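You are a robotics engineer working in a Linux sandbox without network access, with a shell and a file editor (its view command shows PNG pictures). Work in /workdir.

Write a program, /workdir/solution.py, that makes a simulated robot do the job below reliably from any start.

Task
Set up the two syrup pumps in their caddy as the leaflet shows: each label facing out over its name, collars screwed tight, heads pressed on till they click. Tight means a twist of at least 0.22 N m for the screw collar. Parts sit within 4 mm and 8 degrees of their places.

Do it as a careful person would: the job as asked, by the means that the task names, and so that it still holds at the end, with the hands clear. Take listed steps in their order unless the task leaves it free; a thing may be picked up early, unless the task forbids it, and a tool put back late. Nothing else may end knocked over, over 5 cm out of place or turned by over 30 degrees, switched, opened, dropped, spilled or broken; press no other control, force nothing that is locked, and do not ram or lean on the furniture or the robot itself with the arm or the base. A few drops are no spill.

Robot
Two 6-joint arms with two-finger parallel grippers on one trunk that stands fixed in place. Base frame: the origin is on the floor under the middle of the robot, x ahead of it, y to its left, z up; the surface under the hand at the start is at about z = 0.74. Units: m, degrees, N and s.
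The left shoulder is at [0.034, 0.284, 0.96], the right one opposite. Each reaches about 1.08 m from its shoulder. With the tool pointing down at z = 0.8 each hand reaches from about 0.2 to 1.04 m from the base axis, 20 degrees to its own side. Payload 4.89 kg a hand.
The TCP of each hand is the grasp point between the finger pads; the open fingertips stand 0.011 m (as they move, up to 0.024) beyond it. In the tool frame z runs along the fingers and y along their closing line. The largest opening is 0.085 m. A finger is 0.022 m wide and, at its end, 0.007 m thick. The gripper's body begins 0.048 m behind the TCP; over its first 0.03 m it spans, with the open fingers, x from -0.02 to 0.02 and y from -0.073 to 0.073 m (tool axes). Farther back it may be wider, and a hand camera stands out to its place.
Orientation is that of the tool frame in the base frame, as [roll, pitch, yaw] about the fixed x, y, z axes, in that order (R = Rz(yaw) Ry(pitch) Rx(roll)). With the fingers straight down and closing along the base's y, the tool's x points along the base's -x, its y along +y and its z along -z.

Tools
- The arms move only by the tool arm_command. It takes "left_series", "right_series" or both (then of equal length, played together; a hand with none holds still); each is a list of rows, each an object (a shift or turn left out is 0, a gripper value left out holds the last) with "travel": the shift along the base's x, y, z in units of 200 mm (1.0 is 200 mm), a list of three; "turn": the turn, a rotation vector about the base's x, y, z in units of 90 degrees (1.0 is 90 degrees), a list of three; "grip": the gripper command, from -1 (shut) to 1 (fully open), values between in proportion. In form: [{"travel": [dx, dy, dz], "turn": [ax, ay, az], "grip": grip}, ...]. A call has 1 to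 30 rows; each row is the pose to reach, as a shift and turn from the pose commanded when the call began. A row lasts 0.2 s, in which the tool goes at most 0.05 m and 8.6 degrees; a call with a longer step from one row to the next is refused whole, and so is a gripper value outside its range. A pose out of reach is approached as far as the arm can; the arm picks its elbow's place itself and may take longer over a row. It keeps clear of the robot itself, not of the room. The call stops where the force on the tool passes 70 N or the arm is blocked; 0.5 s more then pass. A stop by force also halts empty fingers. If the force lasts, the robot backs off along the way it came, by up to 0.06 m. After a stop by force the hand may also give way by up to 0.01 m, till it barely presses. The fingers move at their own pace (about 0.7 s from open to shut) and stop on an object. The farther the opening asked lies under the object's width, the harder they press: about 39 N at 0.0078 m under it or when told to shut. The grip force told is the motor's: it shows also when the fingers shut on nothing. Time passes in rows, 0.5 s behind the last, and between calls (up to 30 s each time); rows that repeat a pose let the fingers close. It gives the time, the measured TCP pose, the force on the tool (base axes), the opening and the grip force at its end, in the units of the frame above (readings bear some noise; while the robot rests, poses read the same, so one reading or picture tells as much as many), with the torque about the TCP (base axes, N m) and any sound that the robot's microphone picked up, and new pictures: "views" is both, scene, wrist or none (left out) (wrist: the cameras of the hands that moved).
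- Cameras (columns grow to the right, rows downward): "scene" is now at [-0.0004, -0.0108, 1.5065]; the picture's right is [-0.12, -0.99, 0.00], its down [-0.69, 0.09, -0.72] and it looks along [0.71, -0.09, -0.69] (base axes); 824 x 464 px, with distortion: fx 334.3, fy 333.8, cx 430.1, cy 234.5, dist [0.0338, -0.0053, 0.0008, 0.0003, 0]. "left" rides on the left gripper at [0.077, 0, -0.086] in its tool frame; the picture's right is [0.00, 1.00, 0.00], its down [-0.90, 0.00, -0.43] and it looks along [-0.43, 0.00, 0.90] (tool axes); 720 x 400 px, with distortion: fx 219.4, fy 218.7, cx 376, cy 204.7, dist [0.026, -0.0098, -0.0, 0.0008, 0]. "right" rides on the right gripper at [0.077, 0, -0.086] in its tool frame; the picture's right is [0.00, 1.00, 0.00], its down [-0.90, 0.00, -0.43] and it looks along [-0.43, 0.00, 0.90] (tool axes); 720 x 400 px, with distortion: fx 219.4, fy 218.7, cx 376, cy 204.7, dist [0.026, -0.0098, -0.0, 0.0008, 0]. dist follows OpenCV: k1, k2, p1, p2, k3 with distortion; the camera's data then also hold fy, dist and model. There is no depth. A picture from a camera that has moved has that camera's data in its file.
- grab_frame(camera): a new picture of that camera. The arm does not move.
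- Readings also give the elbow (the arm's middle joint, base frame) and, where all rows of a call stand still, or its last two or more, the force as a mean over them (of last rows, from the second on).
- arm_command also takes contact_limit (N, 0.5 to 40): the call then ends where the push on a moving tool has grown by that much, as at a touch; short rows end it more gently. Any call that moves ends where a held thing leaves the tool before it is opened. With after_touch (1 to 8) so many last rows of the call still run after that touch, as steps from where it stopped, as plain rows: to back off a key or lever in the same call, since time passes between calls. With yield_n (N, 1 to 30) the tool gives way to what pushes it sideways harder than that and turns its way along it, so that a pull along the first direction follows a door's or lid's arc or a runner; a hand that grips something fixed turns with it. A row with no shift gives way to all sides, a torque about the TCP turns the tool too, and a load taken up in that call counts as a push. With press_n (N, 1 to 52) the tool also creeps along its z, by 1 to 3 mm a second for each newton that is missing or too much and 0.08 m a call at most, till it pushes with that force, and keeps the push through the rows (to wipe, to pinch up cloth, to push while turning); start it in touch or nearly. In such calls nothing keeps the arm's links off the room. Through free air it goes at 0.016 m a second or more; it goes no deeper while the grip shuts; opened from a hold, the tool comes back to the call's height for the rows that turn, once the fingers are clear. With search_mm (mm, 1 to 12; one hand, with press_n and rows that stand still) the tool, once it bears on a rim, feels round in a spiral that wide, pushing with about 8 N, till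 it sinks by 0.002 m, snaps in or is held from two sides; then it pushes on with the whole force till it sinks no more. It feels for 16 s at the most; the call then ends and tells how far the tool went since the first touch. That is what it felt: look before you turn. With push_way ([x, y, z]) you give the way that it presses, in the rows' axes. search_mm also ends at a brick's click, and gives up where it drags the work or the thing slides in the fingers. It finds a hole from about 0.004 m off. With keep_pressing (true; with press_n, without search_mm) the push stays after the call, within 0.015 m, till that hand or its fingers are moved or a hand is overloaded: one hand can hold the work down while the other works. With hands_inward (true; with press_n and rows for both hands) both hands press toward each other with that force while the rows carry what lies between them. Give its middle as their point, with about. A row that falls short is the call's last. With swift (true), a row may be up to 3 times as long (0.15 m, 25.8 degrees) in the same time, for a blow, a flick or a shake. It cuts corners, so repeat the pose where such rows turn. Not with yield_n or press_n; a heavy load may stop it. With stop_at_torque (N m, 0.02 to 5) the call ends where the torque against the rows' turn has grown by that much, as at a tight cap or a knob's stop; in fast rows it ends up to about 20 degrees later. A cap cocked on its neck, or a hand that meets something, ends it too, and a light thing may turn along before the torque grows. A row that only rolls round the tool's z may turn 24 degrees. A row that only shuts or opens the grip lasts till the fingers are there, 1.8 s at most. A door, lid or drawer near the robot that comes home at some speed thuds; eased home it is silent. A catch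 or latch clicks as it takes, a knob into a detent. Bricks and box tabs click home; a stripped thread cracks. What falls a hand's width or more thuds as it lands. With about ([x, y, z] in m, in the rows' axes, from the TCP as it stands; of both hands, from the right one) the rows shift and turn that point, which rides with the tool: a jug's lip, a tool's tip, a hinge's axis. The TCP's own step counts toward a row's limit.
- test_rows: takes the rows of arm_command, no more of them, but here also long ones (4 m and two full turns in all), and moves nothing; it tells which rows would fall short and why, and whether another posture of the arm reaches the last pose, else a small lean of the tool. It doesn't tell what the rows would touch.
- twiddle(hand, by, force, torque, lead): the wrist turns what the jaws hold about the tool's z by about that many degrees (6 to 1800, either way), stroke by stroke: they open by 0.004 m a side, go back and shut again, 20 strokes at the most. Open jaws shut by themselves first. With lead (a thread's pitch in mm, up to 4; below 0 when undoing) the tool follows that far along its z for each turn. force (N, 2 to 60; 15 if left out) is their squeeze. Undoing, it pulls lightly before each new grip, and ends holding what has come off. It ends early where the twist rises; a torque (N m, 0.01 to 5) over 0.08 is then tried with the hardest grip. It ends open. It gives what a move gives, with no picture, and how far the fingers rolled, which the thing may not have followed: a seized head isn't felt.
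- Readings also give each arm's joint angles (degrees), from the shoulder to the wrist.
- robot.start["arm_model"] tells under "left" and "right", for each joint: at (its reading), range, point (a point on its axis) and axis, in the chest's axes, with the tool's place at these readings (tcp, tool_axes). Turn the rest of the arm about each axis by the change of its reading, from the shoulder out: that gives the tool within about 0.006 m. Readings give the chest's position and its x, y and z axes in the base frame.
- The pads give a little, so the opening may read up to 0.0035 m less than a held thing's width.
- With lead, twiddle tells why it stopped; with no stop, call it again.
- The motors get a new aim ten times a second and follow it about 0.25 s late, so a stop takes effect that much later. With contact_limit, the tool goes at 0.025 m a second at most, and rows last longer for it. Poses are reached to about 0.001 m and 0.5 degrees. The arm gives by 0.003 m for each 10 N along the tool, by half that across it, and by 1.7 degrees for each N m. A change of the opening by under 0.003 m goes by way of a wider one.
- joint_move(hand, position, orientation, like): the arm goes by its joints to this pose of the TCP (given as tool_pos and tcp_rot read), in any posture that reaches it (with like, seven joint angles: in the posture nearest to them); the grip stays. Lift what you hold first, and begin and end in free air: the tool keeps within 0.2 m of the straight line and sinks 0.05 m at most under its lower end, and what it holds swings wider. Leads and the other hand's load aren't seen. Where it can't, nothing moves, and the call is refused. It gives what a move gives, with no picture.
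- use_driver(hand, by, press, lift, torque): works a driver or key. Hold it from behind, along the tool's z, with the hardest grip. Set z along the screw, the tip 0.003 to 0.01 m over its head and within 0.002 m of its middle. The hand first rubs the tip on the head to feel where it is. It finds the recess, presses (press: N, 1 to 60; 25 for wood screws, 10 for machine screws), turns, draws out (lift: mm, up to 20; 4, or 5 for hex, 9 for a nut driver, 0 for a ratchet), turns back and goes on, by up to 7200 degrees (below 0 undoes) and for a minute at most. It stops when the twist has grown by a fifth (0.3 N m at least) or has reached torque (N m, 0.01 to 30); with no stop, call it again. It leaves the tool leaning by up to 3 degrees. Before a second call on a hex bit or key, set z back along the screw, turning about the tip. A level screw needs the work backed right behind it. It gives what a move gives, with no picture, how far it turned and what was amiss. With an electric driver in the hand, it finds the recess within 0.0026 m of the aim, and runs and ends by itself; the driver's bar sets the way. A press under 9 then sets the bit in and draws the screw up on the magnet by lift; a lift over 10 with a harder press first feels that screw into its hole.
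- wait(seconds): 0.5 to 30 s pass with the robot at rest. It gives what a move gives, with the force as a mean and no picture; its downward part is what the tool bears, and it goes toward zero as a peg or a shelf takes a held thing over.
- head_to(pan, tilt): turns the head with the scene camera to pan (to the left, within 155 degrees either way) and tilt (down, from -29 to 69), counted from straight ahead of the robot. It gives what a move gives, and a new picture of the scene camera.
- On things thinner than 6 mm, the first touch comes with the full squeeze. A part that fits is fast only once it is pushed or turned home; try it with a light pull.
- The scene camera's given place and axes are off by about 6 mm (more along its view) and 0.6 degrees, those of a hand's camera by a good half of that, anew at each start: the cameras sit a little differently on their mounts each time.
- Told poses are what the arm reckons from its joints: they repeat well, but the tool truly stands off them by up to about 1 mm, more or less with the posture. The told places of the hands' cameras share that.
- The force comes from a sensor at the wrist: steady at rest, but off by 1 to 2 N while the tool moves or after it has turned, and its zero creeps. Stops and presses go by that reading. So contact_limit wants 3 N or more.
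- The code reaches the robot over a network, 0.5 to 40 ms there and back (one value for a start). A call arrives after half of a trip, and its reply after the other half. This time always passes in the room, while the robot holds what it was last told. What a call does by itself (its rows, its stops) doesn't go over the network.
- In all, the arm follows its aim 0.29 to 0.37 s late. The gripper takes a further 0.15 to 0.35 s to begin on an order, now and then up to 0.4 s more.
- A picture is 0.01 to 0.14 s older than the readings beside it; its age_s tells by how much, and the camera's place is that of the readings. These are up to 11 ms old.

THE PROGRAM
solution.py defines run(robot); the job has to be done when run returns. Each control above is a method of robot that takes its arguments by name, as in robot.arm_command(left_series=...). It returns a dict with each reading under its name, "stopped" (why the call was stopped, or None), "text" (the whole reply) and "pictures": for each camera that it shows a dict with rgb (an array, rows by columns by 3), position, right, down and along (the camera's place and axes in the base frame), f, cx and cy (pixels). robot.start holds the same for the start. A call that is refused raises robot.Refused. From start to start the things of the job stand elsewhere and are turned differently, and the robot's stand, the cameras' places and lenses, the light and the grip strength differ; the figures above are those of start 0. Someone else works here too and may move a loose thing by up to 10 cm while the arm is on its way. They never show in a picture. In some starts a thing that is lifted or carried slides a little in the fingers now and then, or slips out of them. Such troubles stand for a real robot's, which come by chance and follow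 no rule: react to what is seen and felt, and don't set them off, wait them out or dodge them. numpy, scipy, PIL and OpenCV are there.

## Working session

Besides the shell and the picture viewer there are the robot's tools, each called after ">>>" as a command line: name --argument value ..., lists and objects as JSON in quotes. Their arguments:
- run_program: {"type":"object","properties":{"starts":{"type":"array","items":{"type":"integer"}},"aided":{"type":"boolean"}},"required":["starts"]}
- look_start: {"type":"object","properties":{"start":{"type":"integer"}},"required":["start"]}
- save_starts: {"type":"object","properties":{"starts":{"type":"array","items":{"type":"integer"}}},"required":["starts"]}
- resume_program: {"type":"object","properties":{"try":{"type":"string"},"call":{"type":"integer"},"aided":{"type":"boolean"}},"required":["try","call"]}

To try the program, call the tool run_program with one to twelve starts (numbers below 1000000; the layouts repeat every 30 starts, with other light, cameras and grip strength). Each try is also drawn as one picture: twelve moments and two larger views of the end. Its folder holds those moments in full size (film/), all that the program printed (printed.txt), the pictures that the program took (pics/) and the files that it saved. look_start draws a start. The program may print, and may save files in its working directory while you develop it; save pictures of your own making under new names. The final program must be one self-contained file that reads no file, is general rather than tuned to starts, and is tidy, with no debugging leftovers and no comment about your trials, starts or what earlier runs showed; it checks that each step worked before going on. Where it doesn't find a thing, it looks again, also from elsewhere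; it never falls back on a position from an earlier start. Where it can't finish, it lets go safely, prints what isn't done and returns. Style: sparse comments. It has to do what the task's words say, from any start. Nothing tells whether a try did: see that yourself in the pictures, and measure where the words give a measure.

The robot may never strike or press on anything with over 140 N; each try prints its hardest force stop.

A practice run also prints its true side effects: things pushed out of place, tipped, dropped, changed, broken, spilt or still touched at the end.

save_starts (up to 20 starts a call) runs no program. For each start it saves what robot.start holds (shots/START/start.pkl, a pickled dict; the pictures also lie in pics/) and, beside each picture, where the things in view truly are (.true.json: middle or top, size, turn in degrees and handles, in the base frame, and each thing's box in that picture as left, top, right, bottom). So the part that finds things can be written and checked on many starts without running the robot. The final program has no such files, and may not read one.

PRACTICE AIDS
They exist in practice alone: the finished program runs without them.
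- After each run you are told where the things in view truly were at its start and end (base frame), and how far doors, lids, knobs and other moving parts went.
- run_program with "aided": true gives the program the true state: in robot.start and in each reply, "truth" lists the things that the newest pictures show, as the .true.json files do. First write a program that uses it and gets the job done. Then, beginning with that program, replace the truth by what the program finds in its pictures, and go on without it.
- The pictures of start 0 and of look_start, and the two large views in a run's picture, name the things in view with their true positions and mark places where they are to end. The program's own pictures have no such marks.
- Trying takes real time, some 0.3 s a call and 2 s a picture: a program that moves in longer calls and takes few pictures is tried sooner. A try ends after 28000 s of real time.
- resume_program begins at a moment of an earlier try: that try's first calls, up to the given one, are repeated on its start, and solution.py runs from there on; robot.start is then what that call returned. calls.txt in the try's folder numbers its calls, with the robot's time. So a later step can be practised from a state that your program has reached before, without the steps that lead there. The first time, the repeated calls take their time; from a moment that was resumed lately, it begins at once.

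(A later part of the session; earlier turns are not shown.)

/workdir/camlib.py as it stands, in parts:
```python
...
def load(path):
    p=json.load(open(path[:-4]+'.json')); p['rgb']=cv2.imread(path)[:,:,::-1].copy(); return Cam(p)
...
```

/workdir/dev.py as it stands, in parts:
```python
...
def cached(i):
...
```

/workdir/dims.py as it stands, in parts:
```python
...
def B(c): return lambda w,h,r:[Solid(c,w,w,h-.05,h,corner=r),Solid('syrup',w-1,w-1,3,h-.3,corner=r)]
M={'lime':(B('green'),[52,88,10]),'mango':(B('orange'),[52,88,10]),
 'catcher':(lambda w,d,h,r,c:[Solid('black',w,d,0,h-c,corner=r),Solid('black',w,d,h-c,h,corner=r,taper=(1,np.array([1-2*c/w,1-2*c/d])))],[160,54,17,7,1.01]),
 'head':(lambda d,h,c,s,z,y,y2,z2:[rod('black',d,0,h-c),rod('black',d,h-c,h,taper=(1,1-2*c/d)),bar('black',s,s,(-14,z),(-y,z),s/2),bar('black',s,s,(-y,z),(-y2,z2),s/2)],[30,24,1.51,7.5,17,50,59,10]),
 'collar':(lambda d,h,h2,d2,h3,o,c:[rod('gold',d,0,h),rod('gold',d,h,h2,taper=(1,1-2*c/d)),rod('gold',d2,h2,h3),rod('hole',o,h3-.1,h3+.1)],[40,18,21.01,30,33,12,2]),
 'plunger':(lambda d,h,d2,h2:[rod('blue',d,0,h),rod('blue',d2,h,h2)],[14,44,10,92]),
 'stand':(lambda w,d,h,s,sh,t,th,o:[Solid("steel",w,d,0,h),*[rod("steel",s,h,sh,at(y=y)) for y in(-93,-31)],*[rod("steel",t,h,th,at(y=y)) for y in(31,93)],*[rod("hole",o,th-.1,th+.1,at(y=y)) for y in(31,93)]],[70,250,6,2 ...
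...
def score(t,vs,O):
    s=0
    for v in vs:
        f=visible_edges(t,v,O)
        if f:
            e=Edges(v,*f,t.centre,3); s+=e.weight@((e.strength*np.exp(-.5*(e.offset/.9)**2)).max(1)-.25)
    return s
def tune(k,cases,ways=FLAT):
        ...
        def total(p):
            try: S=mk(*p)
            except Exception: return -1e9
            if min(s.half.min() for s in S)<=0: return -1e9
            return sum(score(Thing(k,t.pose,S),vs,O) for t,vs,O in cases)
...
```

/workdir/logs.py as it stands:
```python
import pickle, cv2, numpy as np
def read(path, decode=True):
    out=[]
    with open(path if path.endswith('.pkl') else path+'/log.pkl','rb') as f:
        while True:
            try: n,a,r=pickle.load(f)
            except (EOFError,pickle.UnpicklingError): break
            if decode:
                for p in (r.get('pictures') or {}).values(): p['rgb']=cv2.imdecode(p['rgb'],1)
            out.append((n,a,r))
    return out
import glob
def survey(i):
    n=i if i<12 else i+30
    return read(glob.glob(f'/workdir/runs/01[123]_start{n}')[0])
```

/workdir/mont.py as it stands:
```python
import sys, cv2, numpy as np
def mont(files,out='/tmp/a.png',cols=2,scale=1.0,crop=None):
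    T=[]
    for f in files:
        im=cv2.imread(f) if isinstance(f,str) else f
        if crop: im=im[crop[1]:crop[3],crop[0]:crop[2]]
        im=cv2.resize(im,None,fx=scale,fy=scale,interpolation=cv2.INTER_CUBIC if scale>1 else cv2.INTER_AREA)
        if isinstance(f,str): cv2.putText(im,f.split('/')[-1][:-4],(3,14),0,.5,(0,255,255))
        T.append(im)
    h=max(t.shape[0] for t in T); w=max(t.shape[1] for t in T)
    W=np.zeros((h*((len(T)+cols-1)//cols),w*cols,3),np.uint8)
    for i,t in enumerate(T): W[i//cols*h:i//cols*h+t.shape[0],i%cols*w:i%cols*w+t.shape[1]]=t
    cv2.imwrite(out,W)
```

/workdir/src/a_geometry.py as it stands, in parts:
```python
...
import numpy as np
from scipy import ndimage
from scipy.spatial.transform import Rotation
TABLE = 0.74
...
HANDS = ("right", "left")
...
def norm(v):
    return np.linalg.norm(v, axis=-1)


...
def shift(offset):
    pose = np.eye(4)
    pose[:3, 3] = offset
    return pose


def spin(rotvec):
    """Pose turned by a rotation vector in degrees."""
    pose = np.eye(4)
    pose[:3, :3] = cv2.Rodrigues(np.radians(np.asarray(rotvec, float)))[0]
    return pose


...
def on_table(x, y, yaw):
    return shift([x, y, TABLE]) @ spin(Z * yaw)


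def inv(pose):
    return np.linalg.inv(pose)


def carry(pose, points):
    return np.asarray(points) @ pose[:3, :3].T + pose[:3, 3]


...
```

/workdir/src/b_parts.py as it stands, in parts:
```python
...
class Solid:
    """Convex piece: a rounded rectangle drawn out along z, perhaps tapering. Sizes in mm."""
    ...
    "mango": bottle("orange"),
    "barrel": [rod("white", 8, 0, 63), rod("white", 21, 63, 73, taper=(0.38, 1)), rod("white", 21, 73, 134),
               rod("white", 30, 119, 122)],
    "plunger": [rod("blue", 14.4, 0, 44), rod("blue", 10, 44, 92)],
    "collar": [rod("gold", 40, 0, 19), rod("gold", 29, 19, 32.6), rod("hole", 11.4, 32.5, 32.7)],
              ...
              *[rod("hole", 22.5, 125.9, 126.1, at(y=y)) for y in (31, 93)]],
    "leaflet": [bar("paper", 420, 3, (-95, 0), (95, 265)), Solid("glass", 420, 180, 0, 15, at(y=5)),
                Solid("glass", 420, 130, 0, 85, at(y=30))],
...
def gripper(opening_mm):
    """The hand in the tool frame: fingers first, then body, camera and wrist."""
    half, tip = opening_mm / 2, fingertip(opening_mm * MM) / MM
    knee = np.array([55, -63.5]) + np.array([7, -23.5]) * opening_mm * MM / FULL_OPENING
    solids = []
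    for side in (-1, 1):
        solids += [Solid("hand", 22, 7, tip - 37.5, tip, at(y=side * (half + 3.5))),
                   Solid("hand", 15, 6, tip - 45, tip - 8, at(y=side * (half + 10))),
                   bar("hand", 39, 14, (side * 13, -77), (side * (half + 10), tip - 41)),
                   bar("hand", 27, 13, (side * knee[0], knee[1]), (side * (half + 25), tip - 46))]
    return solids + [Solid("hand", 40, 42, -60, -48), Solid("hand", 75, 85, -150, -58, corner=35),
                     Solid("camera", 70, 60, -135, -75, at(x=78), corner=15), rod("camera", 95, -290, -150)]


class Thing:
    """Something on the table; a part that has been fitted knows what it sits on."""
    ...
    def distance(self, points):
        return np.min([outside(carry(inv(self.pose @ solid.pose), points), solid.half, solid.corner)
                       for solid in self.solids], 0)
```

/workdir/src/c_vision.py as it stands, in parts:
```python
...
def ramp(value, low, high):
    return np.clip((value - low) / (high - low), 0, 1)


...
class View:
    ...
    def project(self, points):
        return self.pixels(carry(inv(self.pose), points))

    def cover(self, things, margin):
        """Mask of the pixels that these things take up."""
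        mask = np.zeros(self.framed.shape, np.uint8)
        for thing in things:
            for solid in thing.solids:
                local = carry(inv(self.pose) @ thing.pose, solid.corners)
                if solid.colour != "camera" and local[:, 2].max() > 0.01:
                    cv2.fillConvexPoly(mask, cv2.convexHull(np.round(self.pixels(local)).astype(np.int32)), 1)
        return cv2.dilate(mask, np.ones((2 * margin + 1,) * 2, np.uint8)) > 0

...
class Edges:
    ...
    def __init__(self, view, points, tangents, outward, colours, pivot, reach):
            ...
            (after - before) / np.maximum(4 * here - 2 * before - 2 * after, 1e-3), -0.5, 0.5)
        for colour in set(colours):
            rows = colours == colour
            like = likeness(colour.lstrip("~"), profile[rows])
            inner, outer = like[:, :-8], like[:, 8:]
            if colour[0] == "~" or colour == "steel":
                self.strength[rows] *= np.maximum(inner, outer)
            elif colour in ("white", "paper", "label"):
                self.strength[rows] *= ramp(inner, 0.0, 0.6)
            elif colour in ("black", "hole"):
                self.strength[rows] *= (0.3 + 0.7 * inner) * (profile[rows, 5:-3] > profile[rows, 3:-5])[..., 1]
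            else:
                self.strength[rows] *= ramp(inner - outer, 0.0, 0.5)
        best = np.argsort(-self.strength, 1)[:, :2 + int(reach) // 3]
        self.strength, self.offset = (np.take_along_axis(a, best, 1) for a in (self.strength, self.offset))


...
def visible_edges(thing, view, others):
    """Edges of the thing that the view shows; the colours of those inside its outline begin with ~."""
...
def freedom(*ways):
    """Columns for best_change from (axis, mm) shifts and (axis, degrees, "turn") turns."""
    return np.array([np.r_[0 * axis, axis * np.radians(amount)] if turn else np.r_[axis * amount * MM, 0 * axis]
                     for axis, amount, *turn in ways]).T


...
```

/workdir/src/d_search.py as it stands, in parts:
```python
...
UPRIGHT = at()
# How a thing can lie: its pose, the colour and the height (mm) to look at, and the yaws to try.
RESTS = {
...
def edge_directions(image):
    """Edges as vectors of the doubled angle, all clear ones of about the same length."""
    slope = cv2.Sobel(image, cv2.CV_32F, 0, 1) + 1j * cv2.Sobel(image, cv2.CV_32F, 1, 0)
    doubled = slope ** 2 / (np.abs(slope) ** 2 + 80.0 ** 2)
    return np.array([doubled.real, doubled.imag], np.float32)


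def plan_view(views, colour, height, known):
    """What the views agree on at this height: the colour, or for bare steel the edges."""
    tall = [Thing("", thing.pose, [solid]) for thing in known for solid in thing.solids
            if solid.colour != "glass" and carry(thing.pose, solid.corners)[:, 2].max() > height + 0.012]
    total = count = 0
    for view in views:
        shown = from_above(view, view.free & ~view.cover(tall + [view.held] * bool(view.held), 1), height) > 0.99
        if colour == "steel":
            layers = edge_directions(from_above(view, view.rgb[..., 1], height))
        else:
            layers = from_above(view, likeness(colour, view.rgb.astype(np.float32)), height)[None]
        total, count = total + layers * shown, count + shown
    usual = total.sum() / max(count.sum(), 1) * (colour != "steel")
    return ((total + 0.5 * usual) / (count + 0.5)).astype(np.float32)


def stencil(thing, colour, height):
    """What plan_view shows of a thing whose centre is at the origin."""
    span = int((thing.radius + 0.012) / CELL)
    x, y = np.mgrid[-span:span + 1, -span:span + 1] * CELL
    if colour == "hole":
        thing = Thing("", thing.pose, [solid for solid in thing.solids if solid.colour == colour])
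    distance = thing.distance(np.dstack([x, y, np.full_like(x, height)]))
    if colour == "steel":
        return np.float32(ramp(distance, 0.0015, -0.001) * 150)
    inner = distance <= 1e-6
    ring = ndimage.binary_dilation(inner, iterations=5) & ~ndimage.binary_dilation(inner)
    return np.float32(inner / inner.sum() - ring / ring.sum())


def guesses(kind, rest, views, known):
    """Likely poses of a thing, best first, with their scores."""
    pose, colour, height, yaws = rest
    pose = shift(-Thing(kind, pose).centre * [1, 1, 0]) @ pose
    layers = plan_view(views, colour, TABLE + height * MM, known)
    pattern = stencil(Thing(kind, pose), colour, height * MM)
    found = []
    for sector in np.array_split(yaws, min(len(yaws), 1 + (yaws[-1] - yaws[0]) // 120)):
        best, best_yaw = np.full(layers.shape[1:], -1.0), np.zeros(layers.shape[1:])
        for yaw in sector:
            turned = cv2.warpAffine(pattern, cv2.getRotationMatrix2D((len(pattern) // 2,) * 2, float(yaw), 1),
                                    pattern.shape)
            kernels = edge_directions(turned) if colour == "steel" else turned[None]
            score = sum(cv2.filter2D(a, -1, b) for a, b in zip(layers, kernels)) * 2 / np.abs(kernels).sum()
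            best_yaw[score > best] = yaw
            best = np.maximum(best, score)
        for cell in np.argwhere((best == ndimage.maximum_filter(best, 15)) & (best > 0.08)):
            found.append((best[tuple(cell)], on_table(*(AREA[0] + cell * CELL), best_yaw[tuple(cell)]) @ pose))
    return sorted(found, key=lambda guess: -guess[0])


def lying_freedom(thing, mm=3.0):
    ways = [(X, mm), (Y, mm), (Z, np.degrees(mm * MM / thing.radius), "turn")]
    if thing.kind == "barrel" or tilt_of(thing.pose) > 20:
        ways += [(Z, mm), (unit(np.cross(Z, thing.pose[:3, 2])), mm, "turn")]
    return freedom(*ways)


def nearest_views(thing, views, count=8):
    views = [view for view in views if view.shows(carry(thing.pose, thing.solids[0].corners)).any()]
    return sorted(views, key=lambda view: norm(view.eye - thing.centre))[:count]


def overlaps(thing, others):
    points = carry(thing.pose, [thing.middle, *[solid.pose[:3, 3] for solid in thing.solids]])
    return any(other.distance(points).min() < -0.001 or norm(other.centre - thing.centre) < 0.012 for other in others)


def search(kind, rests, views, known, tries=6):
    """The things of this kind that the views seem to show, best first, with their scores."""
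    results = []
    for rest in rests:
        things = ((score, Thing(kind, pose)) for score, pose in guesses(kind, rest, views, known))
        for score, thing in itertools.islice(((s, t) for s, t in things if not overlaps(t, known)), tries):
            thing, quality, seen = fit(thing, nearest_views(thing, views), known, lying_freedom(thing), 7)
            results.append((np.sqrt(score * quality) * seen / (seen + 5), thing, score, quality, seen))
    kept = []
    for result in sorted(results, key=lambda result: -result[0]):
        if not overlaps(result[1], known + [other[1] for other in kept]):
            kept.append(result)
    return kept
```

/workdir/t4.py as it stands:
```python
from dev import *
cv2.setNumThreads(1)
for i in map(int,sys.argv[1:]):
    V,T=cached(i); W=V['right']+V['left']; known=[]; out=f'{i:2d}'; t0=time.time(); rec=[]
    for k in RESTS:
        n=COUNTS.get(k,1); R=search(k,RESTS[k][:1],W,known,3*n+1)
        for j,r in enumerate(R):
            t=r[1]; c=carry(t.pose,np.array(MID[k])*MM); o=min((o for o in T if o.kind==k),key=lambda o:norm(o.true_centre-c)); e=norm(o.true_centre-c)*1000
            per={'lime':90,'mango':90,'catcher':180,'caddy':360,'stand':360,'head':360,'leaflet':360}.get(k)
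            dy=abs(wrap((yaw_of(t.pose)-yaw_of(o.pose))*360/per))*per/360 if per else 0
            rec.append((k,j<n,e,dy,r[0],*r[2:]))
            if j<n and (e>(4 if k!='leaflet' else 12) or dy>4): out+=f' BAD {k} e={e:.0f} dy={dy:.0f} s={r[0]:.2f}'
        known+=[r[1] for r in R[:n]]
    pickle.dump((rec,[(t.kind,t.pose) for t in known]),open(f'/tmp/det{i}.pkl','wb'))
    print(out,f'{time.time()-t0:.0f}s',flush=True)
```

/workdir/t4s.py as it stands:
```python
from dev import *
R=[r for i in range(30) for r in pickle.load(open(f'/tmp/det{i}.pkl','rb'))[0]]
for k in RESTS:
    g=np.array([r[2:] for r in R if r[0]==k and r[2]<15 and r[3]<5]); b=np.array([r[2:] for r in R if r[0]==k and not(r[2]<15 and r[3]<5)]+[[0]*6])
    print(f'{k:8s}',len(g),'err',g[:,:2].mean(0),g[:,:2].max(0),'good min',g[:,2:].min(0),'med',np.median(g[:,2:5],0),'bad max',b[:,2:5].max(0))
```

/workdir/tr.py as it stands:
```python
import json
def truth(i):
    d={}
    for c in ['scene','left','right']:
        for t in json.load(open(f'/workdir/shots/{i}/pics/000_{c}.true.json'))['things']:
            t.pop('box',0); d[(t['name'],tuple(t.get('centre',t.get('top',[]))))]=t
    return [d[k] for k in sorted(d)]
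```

```bash
cd /tmp/bash_jobs.1000/593a88f82666; cat stdout; tail -5 stderr
```

```text
15 BAD leaflet e=772 dy=1 s=0.37 BAD plunger e=648 dy=0 s=0.13 BAD plunger e=638 dy=0 s=0.12 BAD barrel e=10 dy=0 s=0.34 BAD barrel e=326 dy=0 s=0.24 42s;16 BAD leaflet e=624 dy=1 s=0.35 BAD stand e=124 dy=180 s=0.57 BAD plunger e=638 dy=0 s=0.17 BAD plunger e=661 dy=0 s=0.16 BAD barrel e=10 dy=0 s=0.40 BAD barrel e=439 dy=0 s=0.37 46s;17 BAD leaflet e=551 dy=4 s=0.28 BAD stand e=124 dy=179 s=0.44 BAD plunger e=551 dy=0 s=0.14 BAD plunger e=656 dy=0 s=0.14 BAD barrel e=403 dy=0 s=0.30 47s;18 BAD leaflet e=669 dy=0 s=0.32 BAD plunger e=642 dy=0 s=0.15 BAD plunger e=671 dy=0 s=0.14 BAD barrel e=73 dy=0 s=0.28 41s;19 BAD leaflet e=606 dy=2 s=0.33 BAD plunger e=681 dy=0 s=0.18 BAD plunger e=716 dy=0 s=0.13 BAD barrel e=641 dy=0 s=0.29 BAD barrel e=423 dy=0 s=0.27 39s;20 BAD leaflet e=767 dy=0 s=0.34 BAD plunger e=672 dy=0 s=0.15 BAD plunger e=650 dy=0 s=0.12 BAD barrel e=604 dy=0 s=0.28 BAD barrel e=445 dy=0 s=0.26 52s;21 BAD leaflet e=612 dy=6 s=0.36 BAD stand e=125 dy=179 s=0.45 BAD plunger e=706 dy=0 s=0.15 BAD plunger e=702 dy=0 s=0.14 BAD head e=302 dy=20 s=0.25 BAD barrel e=512 dy=0 s=0.28 51s;22 BAD leaflet e=643 dy=1 s=0.20 BAD plunger e=645 dy=0 s=0.14 BAD plunger e=684 dy=0 s=0.13 BAD barrel e=379 dy=0 s=0.27 44s;23 BAD leaflet e=675 dy=2 s=0.33 BAD plunger e=649 dy=0 s=0.16 BAD plunger e=625 dy=0 s=0.16 BAD barrel e=632 dy=0 s=0.28 BAD barrel e=426 dy=0 s=0.24 38s;24 BAD leaflet e=595 dy=2 s=0.33 BAD plunger e=626 dy=0 s=0.20 BAD plunger e=644 dy=0 s=0.15 BAD barrel e=366 dy=0 s=0.33 BAD barrel e=495 dy=0 s=0.31 38s;25 BAD leaflet e=777 dy=1 s=0.34 BAD plunger e=613 dy=0 s=0.19 BAD plunger e=593 dy=0 s=0.16 BAD barrel e=246 dy=0 s=0.30 36s;26 BAD leaflet e=901 dy=6 s=0.30 BAD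 plunger e=574 dy=0 s=0.18 BAD plunger e=667 dy=0 s=0.14 BAD barrel e=323 dy=0 s=0.29 37s;27 BAD leaflet e=472 dy=2 s=0.34 BAD stand e=124 dy=180 s=0.55 BAD plunger e=669 dy=0 s=0.16 41s;28 BAD leaflet e=608 dy=2 s=0.33 BAD plunger e=682 dy=0 s=0.20 BAD plunger e=615 dy=0 s=0.15 BAD head e=344 dy=85 s=0.24 BAD head e=405 dy=173 s=0.15 BAD barrel e=145 dy=0 s=0.32 45s;29 BAD leaflet e=710 dy=2 s=0.28 BAD plunger e=638 dy=0 s=0.15 BAD plunger e=621 dy=0 s=0.15 BAD barrel e=431 dy=0 s=0.32 BAD barrel e=232 dy=0 s=0.24 35s; 0 BAD leaflet e=548 dy=0 s=0.30 BAD stand e=83 dy=64 s=0.31 BAD plunger e=649 dy=0 s=0.13 BAD plunger e=630 dy=0 s=0.11 39s; 1 BAD leaflet e=571 dy=2 s=0.32 BAD stand e=124 dy=180 s=0.55 BAD plunger e=659 dy=0 s=0.15 BAD barrel e=442 dy=0 s=0.31 45s; 2 BAD leaflet e=744 dy=2 s=0.42 BAD plunger e=686 dy=0 s=0.15 BAD plunger e=26 dy=0 s=0.09 BAD barrel e=457 dy=0 s=0.30 46s; 3 BAD leaflet e=717 dy=3 s=0.37 BAD plunger e=697 dy=0 s=0.20 BAD plunger e=663 dy=0 s=0.12 BAD barrel e=360 dy=0 s=0.35 43s; 4 BAD leaflet e=709 dy=1 s=0.35 BAD plunger e=725 dy=0 s=0.16 BAD plunger e=702 dy=0 s=0.13 BAD barrel e=412 dy=0 s=0.31 BAD barrel e=247 dy=0 s=0.27 40s; 5 BAD leaflet e=740 dy=4 s=0.30 BAD plunger e=624 dy=0 s=0.17 BAD plunger e=516 dy=0 s=0.13 BAD barrel e=391 dy=0 s=0.31 BAD barrel e=493 dy=0 s=0.31 51s; 6 BAD leaflet e=719 dy=1 s=0.35 BAD plunger e=638 dy=0 s=0.15 BAD plunger e=663 dy=0 s=0.15 BAD head e=41 dy=126 s=0.45 BAD head e=10 dy=4 s=0.34 BAD barrel e=367 dy=0 s=0.30 BAD barrel e=274 dy=0 s=0.30 48s; 7 BAD leaflet e=761 dy=3 s=0.40 BAD plunger e=654 dy=0 s=0.15 BAD plunger e=629 dy=0 s=0.13 BAD barrel e=583 dy=0 s=0.26 43s; 8 BAD leaflet e=636 dy=0 s=0.30 BAD stand e=124 dy=180 s=0.53 BAD plunger e=654 dy=0 s=0.15 BAD barrel e=610 dy=0 s=0.34 BAD barrel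 e=159 dy=0 s=0.32 38s; 9 BAD leaflet e=618 dy=0 s=0.31 BAD stand e=125 dy=180 s=0.54 BAD plunger e=677 dy=0 s=0.12 BAD barrel e=10 dy=0 s=0.43 BAD barrel e=446 dy=0 s=0.32 38s;10 BAD leaflet e=640 dy=0 s=0.32 BAD plunger e=653 dy=0 s=0.22 BAD plunger e=28 dy=0 s=0.13 BAD collar e=683 dy=0 s=0.15 BAD barrel e=356 dy=0 s=0.28 36s;11 BAD leaflet e=759 dy=0 s=0.38 BAD plunger e=661 dy=0 s=0.17 BAD plunger e=43 dy=0 s=0.08 BAD barrel e=56 dy=0 s=0.26 BAD barrel e=262 dy=0 s=0.26 37s;12 BAD leaflet e=747 dy=1 s=0.42 BAD plunger e=638 dy=0 s=0.11 BAD plunger e=669 dy=0 s=0.10 42s;13 BAD leaflet e=598 dy=0 s=0.30 BAD plunger e=599 dy=0 s=0.19 BAD plunger e=717 dy=0 s=0.14 BAD barrel e=652 dy=0 s=0.32 47s;14 BAD leaflet e=612 dy=1 s=0.34 BAD stand e=124 dy=180 s=0.54 BAD plunger e=635 dy=0 s=0.17 BAD plunger e=617 dy=0 s=0.15 BAD barrel e=666 dy=0 s=0.30 35s;
Traceback (most recent call last):
  File "/workdir/t4s.py", line 5, in <module>
    print(f'{k:8s}',len(g),'err',g[:,:2].mean(0),g[:,:2].max(0),'good min',g[:,2:].min(0),'med',np.median(g[:,2:5],0),'bad max',b[:,2:5].max(0))
                                 ~^^^^^^
IndexError: too many indices for array: array is 1-dimensional, but 2 were indexed
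```

```bash
cd /workdir && export OMP_NUM_THREADS=1 OPENBLAS_NUM_THREADS=1; python -m cProfile -s tottime t4.py 3 | head -22 | cut -c1-150
cat > t5.py <<'E'
from dev import *
V,T=cached(2); W=V['right']+V['left']
t=[o for o in T if o.kind=='leaflet'][0]
ims=[]
for v in (W[3],W[5],W[12],W[13]):
    im=v.rgb[:,:,::-1].copy(); f=visible_edges(t,v,[])
    for u in v.project(f[0]): cv2.circle(im,tuple(map(int,u)),1,(0,0,255),-1)
    im[~v.free]//=2; ims.append(im)
mont(ims,'/tmp/a.png',2,.8)
E
python t5.py
```

```text
 3 BAD leaflet e=717 dy=3 s=0.37 BAD plunger e=697 dy=0 s=0.20 BAD plunger e=663 dy=0 s=0.12 BAD barrel e=360 dy=0 s=0.35 37s
         2011609 function calls (1995424 primitive calls) in 38.417 seconds

   Ordered by: internal time

   ncalls  tottime  percall  cumtime  percall filename:lineno(function)
      559   27.679    0.050   27.679    0.050 {filter2D}
    40455    0.988    0.000    0.988    0.000 {method 'reduce' of 'numpy.ufunc' objects}
      320    0.767    0.002    0.767    0.002 {warpPerspective}
       98    0.706    0.007    1.634    0.017 c_vision.py:162(best_change)
       10    0.670    0.067   31.312    3.131 d_search.py:73(guesses)
     1960    0.573    0.000    0.573    0.000 {remap}
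      648    0.523    0.001    2.168    0.003 c_vision.py:128(__init__)
      708    0.387    0.001    1.632    0.002 c_vision.py:193(visible_edges)
      648    0.333    0.001    0.561    0.001 c_vision.py:97(crossings)
     1609    0.311    0.000    0.662    0.000 c_vision.py:21(likeness)
    34019    0.265    0.000    0.265    0.000 {method 'astype' of 'numpy.ndarray' objects}
      320    0.192    0.001    1.211    0.004 d_search.py:26(from_above)
       10    0.177    0.018    2.306    0.231 d_search.py:43(plan_view)
     6436    0.168    0.000    0.168    0.000 c_vision.py:23(<genexpr>)
     1296    0.166    0.000    0.166    0.000 {method 'reduceat' of 'numpy.ufunc' objects}
      320    0.165    0.001    0.165    0.001 {method 'outer' of 'numpy.ufunc' objects}
```

View /tmp/a.png

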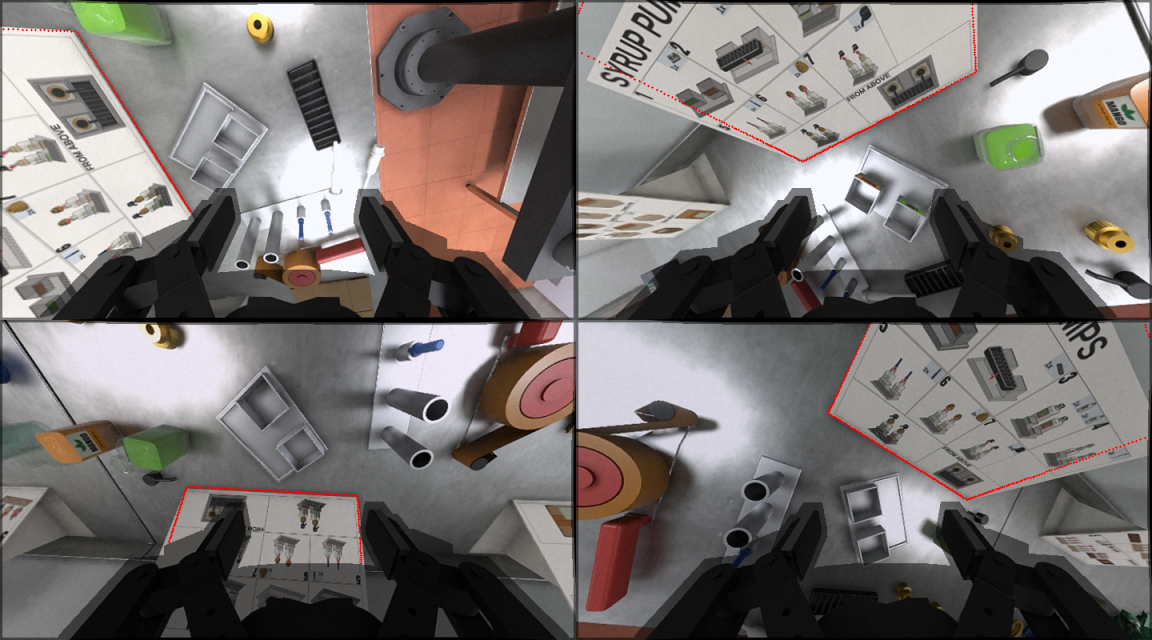

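```bash
cd /workdir && export OMP_NUM_THREADS=1 OPENBLAS_NUM_THREADS=1; cat > t6.py <<'E'
from dims import *
M['leaflet']=(lambda w,y0,y1,h:[bar("paper",w,2,(-y0,1),(y1*3,h))],[420,95,0,265])
M['barrel']=(lambda a,z1,z2,d,f,f0,f1,s,top:[rod("white",a,0,z1),rod("white",d,z1,z2,taper=(a/d,1)),rod("white",d,z2,f0),rod("white",f,f0,f1),rod('white',s,f1,top)],[8,63,73,21,30,119,122.01,21,134])
C=[];B=[]
for i in range(0,30,3):
    V,T=cached(i); K=pickle.load(open(f'/tmp/det{i}.pkl','rb'))[1]; O=[t for t in T if t.kind not in('barrel','leaflet')]
    if i<10: C+=[(t,V[h],[]) for t in T if t.kind=='leaflet' for h in HANDS]
    for k,p in K:
        t=Thing(k,p)
        if k=='barrel' and min(norm(o.true_centre-t.centre) for o in T if o.kind==k)<.003: B.append((t,nearest_views(t,V['left'],4),O))
if sys.argv[1]=='l':
  for y1 in range(-30,60,10): print(y1,round(sum(score(Thing('l',t.pose,[bar("paper",420,2,(-95,1),(y1,265))]),vs,[]) for t,vs,O in C)),end='; ')
  tune('leaflet',C)
else: print(len(B)); tune('barrel',B,freedom((X,1),(Y,1),(Z,1),(X,1,'t'),(Y,1,'t'),(Z,1,'t')))
E
(python t6.py l & python t6.py b; wait)
```

```text
-30 149; -20 191; -10 265; 0 289; 10 321; 20 388; 30 467; 40 525; 50 822; leaflet [420.25  95.     4.   264.75] 681 q 0.5
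9
barrel [  7.5   64.75  73.5   21.    30.   119.   121.76  20.5  135.25] 758 q 0.77
```

```bash
cd /workdir && export OMP_NUM_THREADS=1 OPENBLAS_NUM_THREADS=1; cat > ed.py <<'E'
def sub(p,*pairs):
    p='/workdir/src/'+[f for f in __import__('os').listdir('/workdir/src') if f.startswith(p+'_')][0] if len(p)==1 else p
    s=open(p).read()
    for a,b in zip(pairs[::2],pairs[1::2]):
        if isinstance(a,tuple):
            i=s.index(a[0]); j=s.index(a[1],i+1) if a[1] else len(s); s=s[:i]+b+s[j:]
        else:
            assert s.count(a)==1,(s.count(a),a); s=s.replace(a,b)
    open(p,'w').write(s)
E
python - <<'E'
from ed import sub
sub('a','from scipy import ndimage','from scipy import fft, ndimage')
sub('b','(-95, 0), (95, 265))','(-95, 0), (54, 265))',
 ('    "barrel": [rod','    "plunger": [rod'),'''    "barrel": [rod("white", 7.6, 0, 64), rod("white", 21, 64, 72.5, taper=(0.36, 1)), rod("white", 21, 72.5, 134),
               rod("white", 30, 118, 121)],
''','Solid("hand", 40, 42, -60, -48), Solid("hand", 75, 85, -150, -58, corner=35)','Solid("hand", 24, 40, -62, -48), Solid("hand", 75, 85, -150, -62, corner=37)')
sub('c','''                self.strength[rows] *= ramp(inner, 0.0, 0.6)''','''                darker_outside = (profile[rows, 5:-3] < profile[rows, 3:-5])[..., 1]
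                self.strength[rows] *= ramp(inner, 0.0, 0.6) * np.maximum(darker_outside, 0.6 * ramp(outer, 0.9, 1))''')
sub('d',('# How a thing can lie','COUNTS'),'''# How a thing can lie: its pose, the yaws to try, and the colours to look for, each at its height (mm).
RESTS = {
    "leaflet": [(UPRIGHT, range(-106, -73, 2), [("paper", 6)])],
    "stand": [(UPRIGHT, range(0, 360, 3), [("hole", 126), ("steel", 3)])],
    "caddy": [(UPRIGHT, range(0, 360, 3), [("steel", 44.5), ("steel", 6)])],
    "lime": [(UPRIGHT, range(0, 90, 6), [("green", 88.95)])],
    "mango": [(UPRIGHT, range(0, 90, 6), [("orange", 88.95)])],
    "catcher": [(UPRIGHT, range(0, 180, 4), [("black", 10)])],
    "plunger": [(at(z=6), [0], [("blue", 75)]), (at(z=7) @ spin(X * 90), range(0, 360, 6), [("blue", 7)])],
    "collar": [(UPRIGHT, [0], [("gold", 16)]), (at(z=33) @ spin(X * 180), [0], [("gold", 22)]),
               (at(z=20) @ spin(X * 90), range(0, 360, 15), [("gold", 20)])],
    "head": [(pose, range(0, 360, 8), [("black", height)]) for pose, height in (
        (UPRIGHT, 17), (at(z=24) @ spin(Y * 180), 8),
        (at(z=15) @ spin(X * 11) @ spin(Y * 90), 11), (at(z=15) @ spin(X * 11) @ spin(-Y * 90), 11))],
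    "barrel": [(at(z=4) @ spin(X * 84.7), range(0, 360, 4), [("white", 7.5)])],
}
''',
('    usual = ','def stencil'),'''    usual = total.sum() / max(count.sum(), 1) * (colour != "steel")
    return ((total - count * usual) / (count + 0.5)).astype(np.float32)


''',
('def guesses','def lying_freedom'),'''def guesses(kind, rest, views, known):
    """Likely poses of a thing, best first, with their scores."""
    pose, yaws, looks = rest
    pose = shift(-Thing(kind, pose).centre * [1, 1, 0]) @ pose
    plans = [plan_view(views, colour, TABLE + height * MM, known) for colour, height in looks]
    patterns = [stencil(Thing(kind, pose), colour, height * MM) for colour, height in looks]
    (rows, columns), span = plans[0].shape[1:], len(patterns[0]) // 2
    size = [fft.next_fast_len(length + span, True) for length in (rows, columns)]
    spectra = [fft.rfft2(plan, size) for plan in plans]

    def agreement(yaw):
        product = 0
        for (colour, _), pattern, spectrum in zip(looks, patterns, spectra):
            turned = cv2.warpAffine(pattern, cv2.getRotationMatrix2D((span, span), yaw + 180.0, 1), pattern.shape)
            kernels = edge_directions(turned) if colour == "steel" else turned[None]
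            product = product + (spectrum * fft.rfft2(kernels * (2 / np.abs(kernels).sum()), size)).sum(0)
        return fft.irfft2(product / len(looks), size)[span:span + rows, span:span + columns]

    found = []
    for sector in np.array_split(yaws, 1 + (yaws[-1] - yaws[0]) // 120):
        scores = np.array([agreement(yaw) for yaw in sector])
        best = scores.max(0)
        for row, column in np.argwhere((best == ndimage.maximum_filter(best, 15)) & (best > 0.08)):
            place = AREA[0] + np.array([row, column]) * CELL
            found.append((best[row, column], on_table(*place, sector[scores[:, row, column].argmax()]) @ pose))
    return sorted(found, key=lambda guess: -guess[0])


''',
('def overlaps','def search'),'''def overlaps(thing, others):
    points = carry(thing.pose, [thing.middle, thing.solids[-1].pose[:3, 3]])
    return any(other.distance(points).min() < -0.001 or norm(other.centre - thing.centre) < 0.012 for other in others)


''')
E
(python t4.py $(seq 0 14) 2>&1 | tail -20 | tr '\n' ';' & python t4.py $(seq 15 29) 2>&1 | tail -20 | tr '\n' ';'; wait); echo; python t4s.py
```

```text
15 BAD leaflet e=589 dy=1 s=0.32 BAD plunger e=648 dy=0 s=0.13 BAD barrel e=276 dy=0 s=0.32 BAD barrel e=279 dy=0 s=0.29 13s;16 BAD leaflet e=620 dy=1 s=0.33 BAD plunger e=638 dy=0 s=0.17 BAD plunger e=661 dy=0 s=0.16 BAD barrel e=408 dy=0 s=0.37 14s;17 BAD leaflet e=553 dy=4 s=0.27 BAD plunger e=656 dy=0 s=0.14 BAD plunger e=551 dy=0 s=0.13 BAD barrel e=404 dy=0 s=0.31 17s;18 BAD leaflet e=647 dy=0 s=0.30 BAD barrel e=629 dy=0 s=0.32 17s;19 BAD leaflet e=606 dy=2 s=0.32 BAD head e=440 dy=125 s=0.22 BAD barrel e=594 dy=0 s=0.34 BAD barrel e=420 dy=0 s=0.27 15s;20 BAD leaflet e=600 dy=0 s=0.29 BAD plunger e=672 dy=0 s=0.15 BAD barrel e=592 dy=0 s=0.28 BAD barrel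 e=87 dy=0 s=0.27 13s;21 BAD leaflet e=610 dy=6 s=0.34 BAD plunger e=706 dy=0 s=0.15 BAD plunger e=702 dy=0 s=0.14 BAD head e=22 dy=56 s=0.41 BAD barrel e=471 dy=0 s=0.33 BAD barrel e=503 dy=0 s=0.26 13s;22 BAD leaflet e=615 dy=0 s=0.26 BAD barrel e=423 dy=0 s=0.33 14s;23 BAD leaflet e=623 dy=2 s=0.32 BAD plunger e=649 dy=0 s=0.16 BAD barrel e=408 dy=0 s=0.32 BAD barrel e=631 dy=0 s=0.27 13s;24 BAD leaflet e=596 dy=2 s=0.32 BAD barrel e=459 dy=0 s=0.34 BAD barrel e=366 dy=0 s=0.32 13s;25 BAD leaflet e=579 dy=1 s=0.17 BAD plunger e=613 dy=0 s=0.19 BAD plunger e=593 dy=0 s=0.16 BAD barrel e=412 dy=0 s=0.36 14s;26 BAD barrel e=308 dy=0 s=0.29 13s;27 BAD leaflet e=593 dy=2 s=0.33 BAD plunger e=669 dy=0 s=0.16 BAD barrel e=303 dy=0 s=0.35 16s;28 BAD leaflet e=501 dy=2 s=0.33 BAD plunger e=642 dy=0 s=0.12 BAD barrel e=183 dy=0 s=0.35 BAD barrel e=293 dy=0 s=0.31 17s;29 BAD barrel e=425 dy=0 s=0.27 BAD barrel e=402 dy=0 s=0.27 21s; 0 BAD leaflet e=549 dy=0 s=0.32 BAD stand e=124 dy=180 s=0.42 BAD plunger e=649 dy=0 s=0.13 BAD plunger e=24 dy=0 s=0.12 BAD barrel e=513 dy=0 s=0.35 BAD barrel e=64 dy=0 s=0.27 14s; 1 BAD leaflet e=498 dy=2 s=0.31 BAD plunger e=659 dy=0 s=0.15 BAD collar e=449 dy=0 s=0.13 BAD barrel e=192 dy=0 s=0.31 BAD barrel e=349 dy=0 s=0.26 14s; 2 BAD leaflet e=675 dy=2 s=0.34 BAD barrel e=446 dy=0 s=0.28 BAD barrel e=293 dy=0 s=0.28 15s; 3 BAD barrel e=328 dy=0 s=0.33 BAD barrel e=341 dy=0 s=0.32 14s; 4 BAD leaflet e=542 dy=1 s=0.31 BAD plunger e=725 dy=0 s=0.16 BAD plunger e=702 dy=0 s=0.13 BAD head e=21 dy=53 s=0.36 BAD barrel e=419 dy=0 s=0.30 BAD barrel e=320 dy=0 s=0.28 15s; 5 BAD leaflet e=733 dy=4 s=0.28 BAD barrel e=438 dy=0 s=0.29 15s; 6 BAD leaflet e=591 dy=1 s=0.30 BAD plunger e=664 dy=0 s=0.18 BAD head e=43 dy=136 s=0.38 BAD barrel e=355 dy=0 s=0.33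 BAD barrel e=426 dy=0 s=0.30 12s; 7 BAD leaflet e=514 dy=3 s=0.31 BAD barrel e=332 dy=0 s=0.31 BAD barrel e=413 dy=0 s=0.28 14s; 8 BAD leaflet e=632 dy=0 s=0.27 BAD plunger e=654 dy=0 s=0.15 BAD barrel e=611 dy=0 s=0.33 BAD barrel e=164 dy=0 s=0.30 14s; 9 BAD leaflet e=615 dy=0 s=0.30 BAD plunger e=677 dy=0 s=0.12 BAD barrel e=410 dy=0 s=0.34 BAD barrel e=706 dy=0 s=0.29 13s;10 BAD leaflet e=593 dy=0 s=0.30 BAD lime e=69 dy=4 s=0.03 BAD collar e=683 dy=0 s=0.15 BAD head e=428 dy=98 s=0.24 BAD barrel e=352 dy=0 s=0.29 13s;11 BAD leaflet e=615 dy=0 s=0.28 BAD head e=43 dy=146 s=0.39 BAD head e=422 dy=175 s=0.24 BAD barrel e=260 dy=0 s=0.26 BAD barrel e=418 dy=0 s=0.26 15s;12 BAD leaflet e=596 dy=1 s=0.36 BAD plunger e=669 dy=0 s=0.10 BAD plunger e=638 dy=0 s=0.10 18s;13 BAD leaflet e=600 dy=0 s=0.29 BAD barrel e=654 dy=0 s=0.31 17s;14 BAD leaflet e=612 dy=1 s=0.33 BAD plunger e=635 dy=0 s=0.17 BAD plunger e=617 dy=0 s=0.15 BAD head e=430 dy=114 s=0.25 BAD barrel e=12 dy=0 s=0.39 BAD barrel e=357 dy=0 s=0.31 20s;
leaflet  3 err [1.35 0.22] [2.1  0.44] good min [  0.37   0.27   0.52 503.54] med [0.4  0.27 0.6 ] bad max [0.36 0.4  0.38]
stand    29 err [0.6  0.29] [1.49 0.77] good min [  0.52   0.48   0.54 787.28] med [0.61 0.6  0.66] bad max [0.47 0.46 0.51]
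caddy    30 err [1.17 0.27] [1.83 0.65] good min [   0.51    0.51    0.49 2438.41] med [0.62 0.63 0.6 ] bad max [0.51 0.61 0.46]
lime     29 err [0.88 0.34] [1.92 1.83] good min [  0.39   0.57   0.26 129.07] med [0.48 0.65 0.37] bad max [0.07 0.17 0.03]
mango    30 err [1.04 0.33] [2.18 0.97] good min [  0.39   0.51   0.31 125.01] med [0.51 0.65 0.44] bad max [0.33 0.54 0.39]
catcher  30 err [0.96 0.24] [1.9  0.63] good min [  0.49   0.49   0.48 251.39] med [0.65 0.7  0.62] bad max [0.32 0.41 0.3 ]
plunger  35 err [0.64 0.  ] [1.42 0.  ] good min [ 0.5   0.44  0.63 51.19] med [0.59 0.55 0.72] bad max [0.24 0.41 0.19]
collar   58 err [0.82 0.  ] [1.74 0.  ] good min [  0.48   0.53   0.44 106.2 ] med [0.58 0.6  0.6 ] bad max [0.28 0.47 0.21]
head     53 err [0.78 0.33] [9.85 3.56] good min [  0.34   0.35   0.25 120.8 ] med [0.58 0.51 0.7 ] bad max [0.49 0.51 0.54]
barrel   14 err [2.69 0.  ] [12.  0.] good min [  0.36   0.25   0.43 228.08] med [0.47 0.34 0.66] bad max [0.37 0.38 0.59]
```

```bash
cd /workdir && export OMP_NUM_THREADS=1 OPENBLAS_NUM_THREADS=1; python - <<'E'
from ed import sub
sub('c',('                local = carry(inv(self.pose) @ thing.pose, solid.corners)','                    cv2.fillConvexPoly'),'''                local = carry(inv(self.pose) @ thing.pose, np.r_[solid.corners, solid.edges[:, 0]])
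                local = local[local[:, 2] > 0.005]
                if solid.colour != "camera" and len(local):
''')
sub('d','[("paper", 6)]','[("paper", 6), ("steel", 3)]',
'''    for rest in rests:
        things = ((score, Thing(kind, pose)) for score, pose in guesses(kind, rest, views, known))
''','''    for rest in rests:
        things = ((score, Thing(kind, pose)) for score, pose in guesses(kind, rest, views, known)
                  if kind != "leaflet" or (pose[0, 3] > 0.85 and abs(pose[1, 3]) < 0.35))
''')
sub('/workdir/t4.py',"print(out,f'{time.time()-t0:.0f}s',flush=True)","if 'BAD' in out: print(out,flush=True)")
E
cat > det.sh <<'E'
export OMP_NUM_THREADS=1 OPENBLAS_NUM_THREADS=1
(python t4.py $(seq 0 14) 2>&1 | tail -20 | tr '\n' ';' | cut -c1-900 & python t4.py $(seq 15 29) 2>&1 | tail -20 | tr '\n' ';' | cut -c1-900; wait); python t4s.py
E
bash det.sh
```

```text
 0 BAD barrel e=513 dy=0 s=0.32 BAD barrel e=470 dy=0 s=0.31; 1 BAD barrel e=210 dy=0 s=0.26 BAD barrel e=349 dy=0 s=0.26; 2 BAD barrel e=466 dy=0 s=0.30 BAD barrel e=446 dy=0 s=0.28; 3 BAD barrel e=328 dy=0 s=0.33 BAD barrel e=341 dy=0 s=0.32; 4 BAD head e=21 dy=53 s=0.36 BAD barrel e=419 dy=0 s=0.30 BAD barrel e=358 dy=0 s=0.29; 5 BAD barrel e=430 dy=0 s=0.33 BAD barrel e=281 dy=0 s=0.31; 6 BAD head e=41 dy=126 s=0.42 BAD barrel e=426 dy=0 s=0.30 BAD barrel e=278 dy=0 s=0.29; 7 BAD barrel e=413 dy=0 s=0.28 BAD barrel e=345 dy=0 s=0.27; 8 BAD barrel e=93 dy=0 s=0.36 BAD barrel e=164 dy=0 s=0.30; 9 BAD barrel e=403 dy=0 s=0.29 BAD barrel e=312 dy=0 s=0.28;10 BAD barrel e=352 dy=0 s=0.29;11 BAD barrel e=665 dy=0 s=0.29 BAD barrel e=260 dy=0 s=0.26;13 BAD barrel e=650 dy=0 s=0.26;14 BAD barrel e=331 dy=0 s=0.27;
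15 BAD barrel e=266 dy=0 s=0.31 BAD barrel e=176 dy=0 s=0.31;16 BAD barrel e=12 dy=0 s=0.38;17 BAD barrel e=305 dy=0 s=0.28 BAD barrel e=372 dy=0 s=0.28;18 BAD barrel e=713 dy=0 s=0.28;19 BAD barrel e=593 dy=0 s=0.28 BAD barrel e=518 dy=0 s=0.27;20 BAD barrel e=619 dy=0 s=0.27 BAD barrel e=311 dy=0 s=0.26;21 BAD barrel e=440 dy=0 s=0.29 BAD barrel e=421 dy=0 s=0.28;22 BAD barrel e=381 dy=0 s=0.28 BAD barrel e=296 dy=0 s=0.26;23 BAD barrel e=399 dy=0 s=0.28 BAD barrel e=265 dy=0 s=0.28;24 BAD barrel e=450 dy=0 s=0.28 BAD barrel e=405 dy=0 s=0.27;25 BAD barrel e=410 dy=0 s=0.30;26 BAD barrel e=308 dy=0 s=0.29;27 BAD barrel e=270 dy=0 s=0.30;28 BAD barrel e=293 dy=0 s=0.31;29 BAD barrel e=425 dy=0 s=0.27 BAD barrel e=402 dy=0 s=0.27;
leaflet  30 err [1.65 0.28] [3.7  0.92] good min [  0.33   0.25   0.4  467.11] med [0.41 0.31 0.55] bad max [0.24 0.19 0.32]
stand    30 err [0.62 0.27] [1.49 0.62] good min [   0.51    0.5     0.52 1340.32] med [0.61 0.6  0.65] bad max [0.48 0.46 0.53]
caddy    30 err [1.17 0.27] [1.82 0.65] good min [   0.51    0.51    0.49 2785.79] med [0.62 0.64 0.6 ] bad max [0.51 0.61 0.46]
lime     30 err [0.86 0.36] [1.92 1.82] good min [  0.39   0.57   0.26 128.31] med [0.47 0.65 0.36] bad max [0.08 0.16 0.05]
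mango    30 err [1.04 0.34] [2.19 0.99] good min [  0.39   0.51   0.31 125.01] med [0.51 0.64 0.43] bad max [0.33 0.54 0.47]
catcher  30 err [0.95 0.25] [1.9  0.61] good min [  0.49   0.48   0.48 312.  ] med [0.65 0.7  0.61] bad max [0.32 0.44 0.3 ]
plunger  60 err [0.7 0. ] [2.27 0.  ] good min [ 0.5   0.44  0.57 45.04] med [0.6  0.55 0.73] bad max [0.2  0.41 0.19]
collar   60 err [0.82 0.  ] [1.74 0.  ] good min [  0.48   0.53   0.44 106.2 ] med [0.58 0.59 0.6 ] bad max [0.28 0.47 0.21]
head     59 err [0.77 0.33] [9.85 3.56] good min [  0.34   0.34   0.25 120.8 ] med [0.57 0.5  0.7 ] bad max [0.49 0.51 0.54]
barrel   12 err [2.05 0.  ] [11.93  0.  ] good min [  0.38   0.31   0.46 227.93] med [0.48 0.35 0.72] bad max [0.36 0.39 0.34]
```

```bash
cd /workdir && export OMP_NUM_THREADS=1 OPENBLAS_NUM_THREADS=1; cat > t7.py <<'E'
from dev import *
ims=[]
for i in (0,19,21,24):
    V,T=cached(i); W=V['right']+V['left']; K=[Thing(k,p) for k,p in pickle.load(open(f'/tmp/det{i}.pkl','rb'))[1] if k!='barrel']
    a=plan_view(W,'white',TABLE+.009,K)[0]; b=a-cv2.morphologyEx(a,cv2.MORPH_OPEN,cv2.getStructuringElement(cv2.MORPH_ELLIPSE,(19,19))); e=norm(np.moveaxis(plan_view(W,'steel',TABLE+.009,K),0,-1))
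    ims+=[np.clip(m,0,1)[20:330,200:560] for m in(a+.5,b*2,e*1.5)]
    old=likeness
    def cream(c,rgb): return ramp((rgb[...,0]+rgb[...,1])/2-rgb[...,2],-5,20)*old('white',rgb)
    plan_view.__globals__['likeness']=cream; a=plan_view(W,'white',TABLE+.009,K)[0]; plan_view.__globals__['likeness']=old
    ims.append(np.clip(a*2+.3,0,1)[20:330,200:560])
mont([cv2.cvtColor((m*255).astype(np.uint8),cv2.COLOR_GRAY2BGR) for m in ims],'/tmp/a.png',4)
E
rm /tmp/a.png; python t7.py
```

```text
(no output)
```

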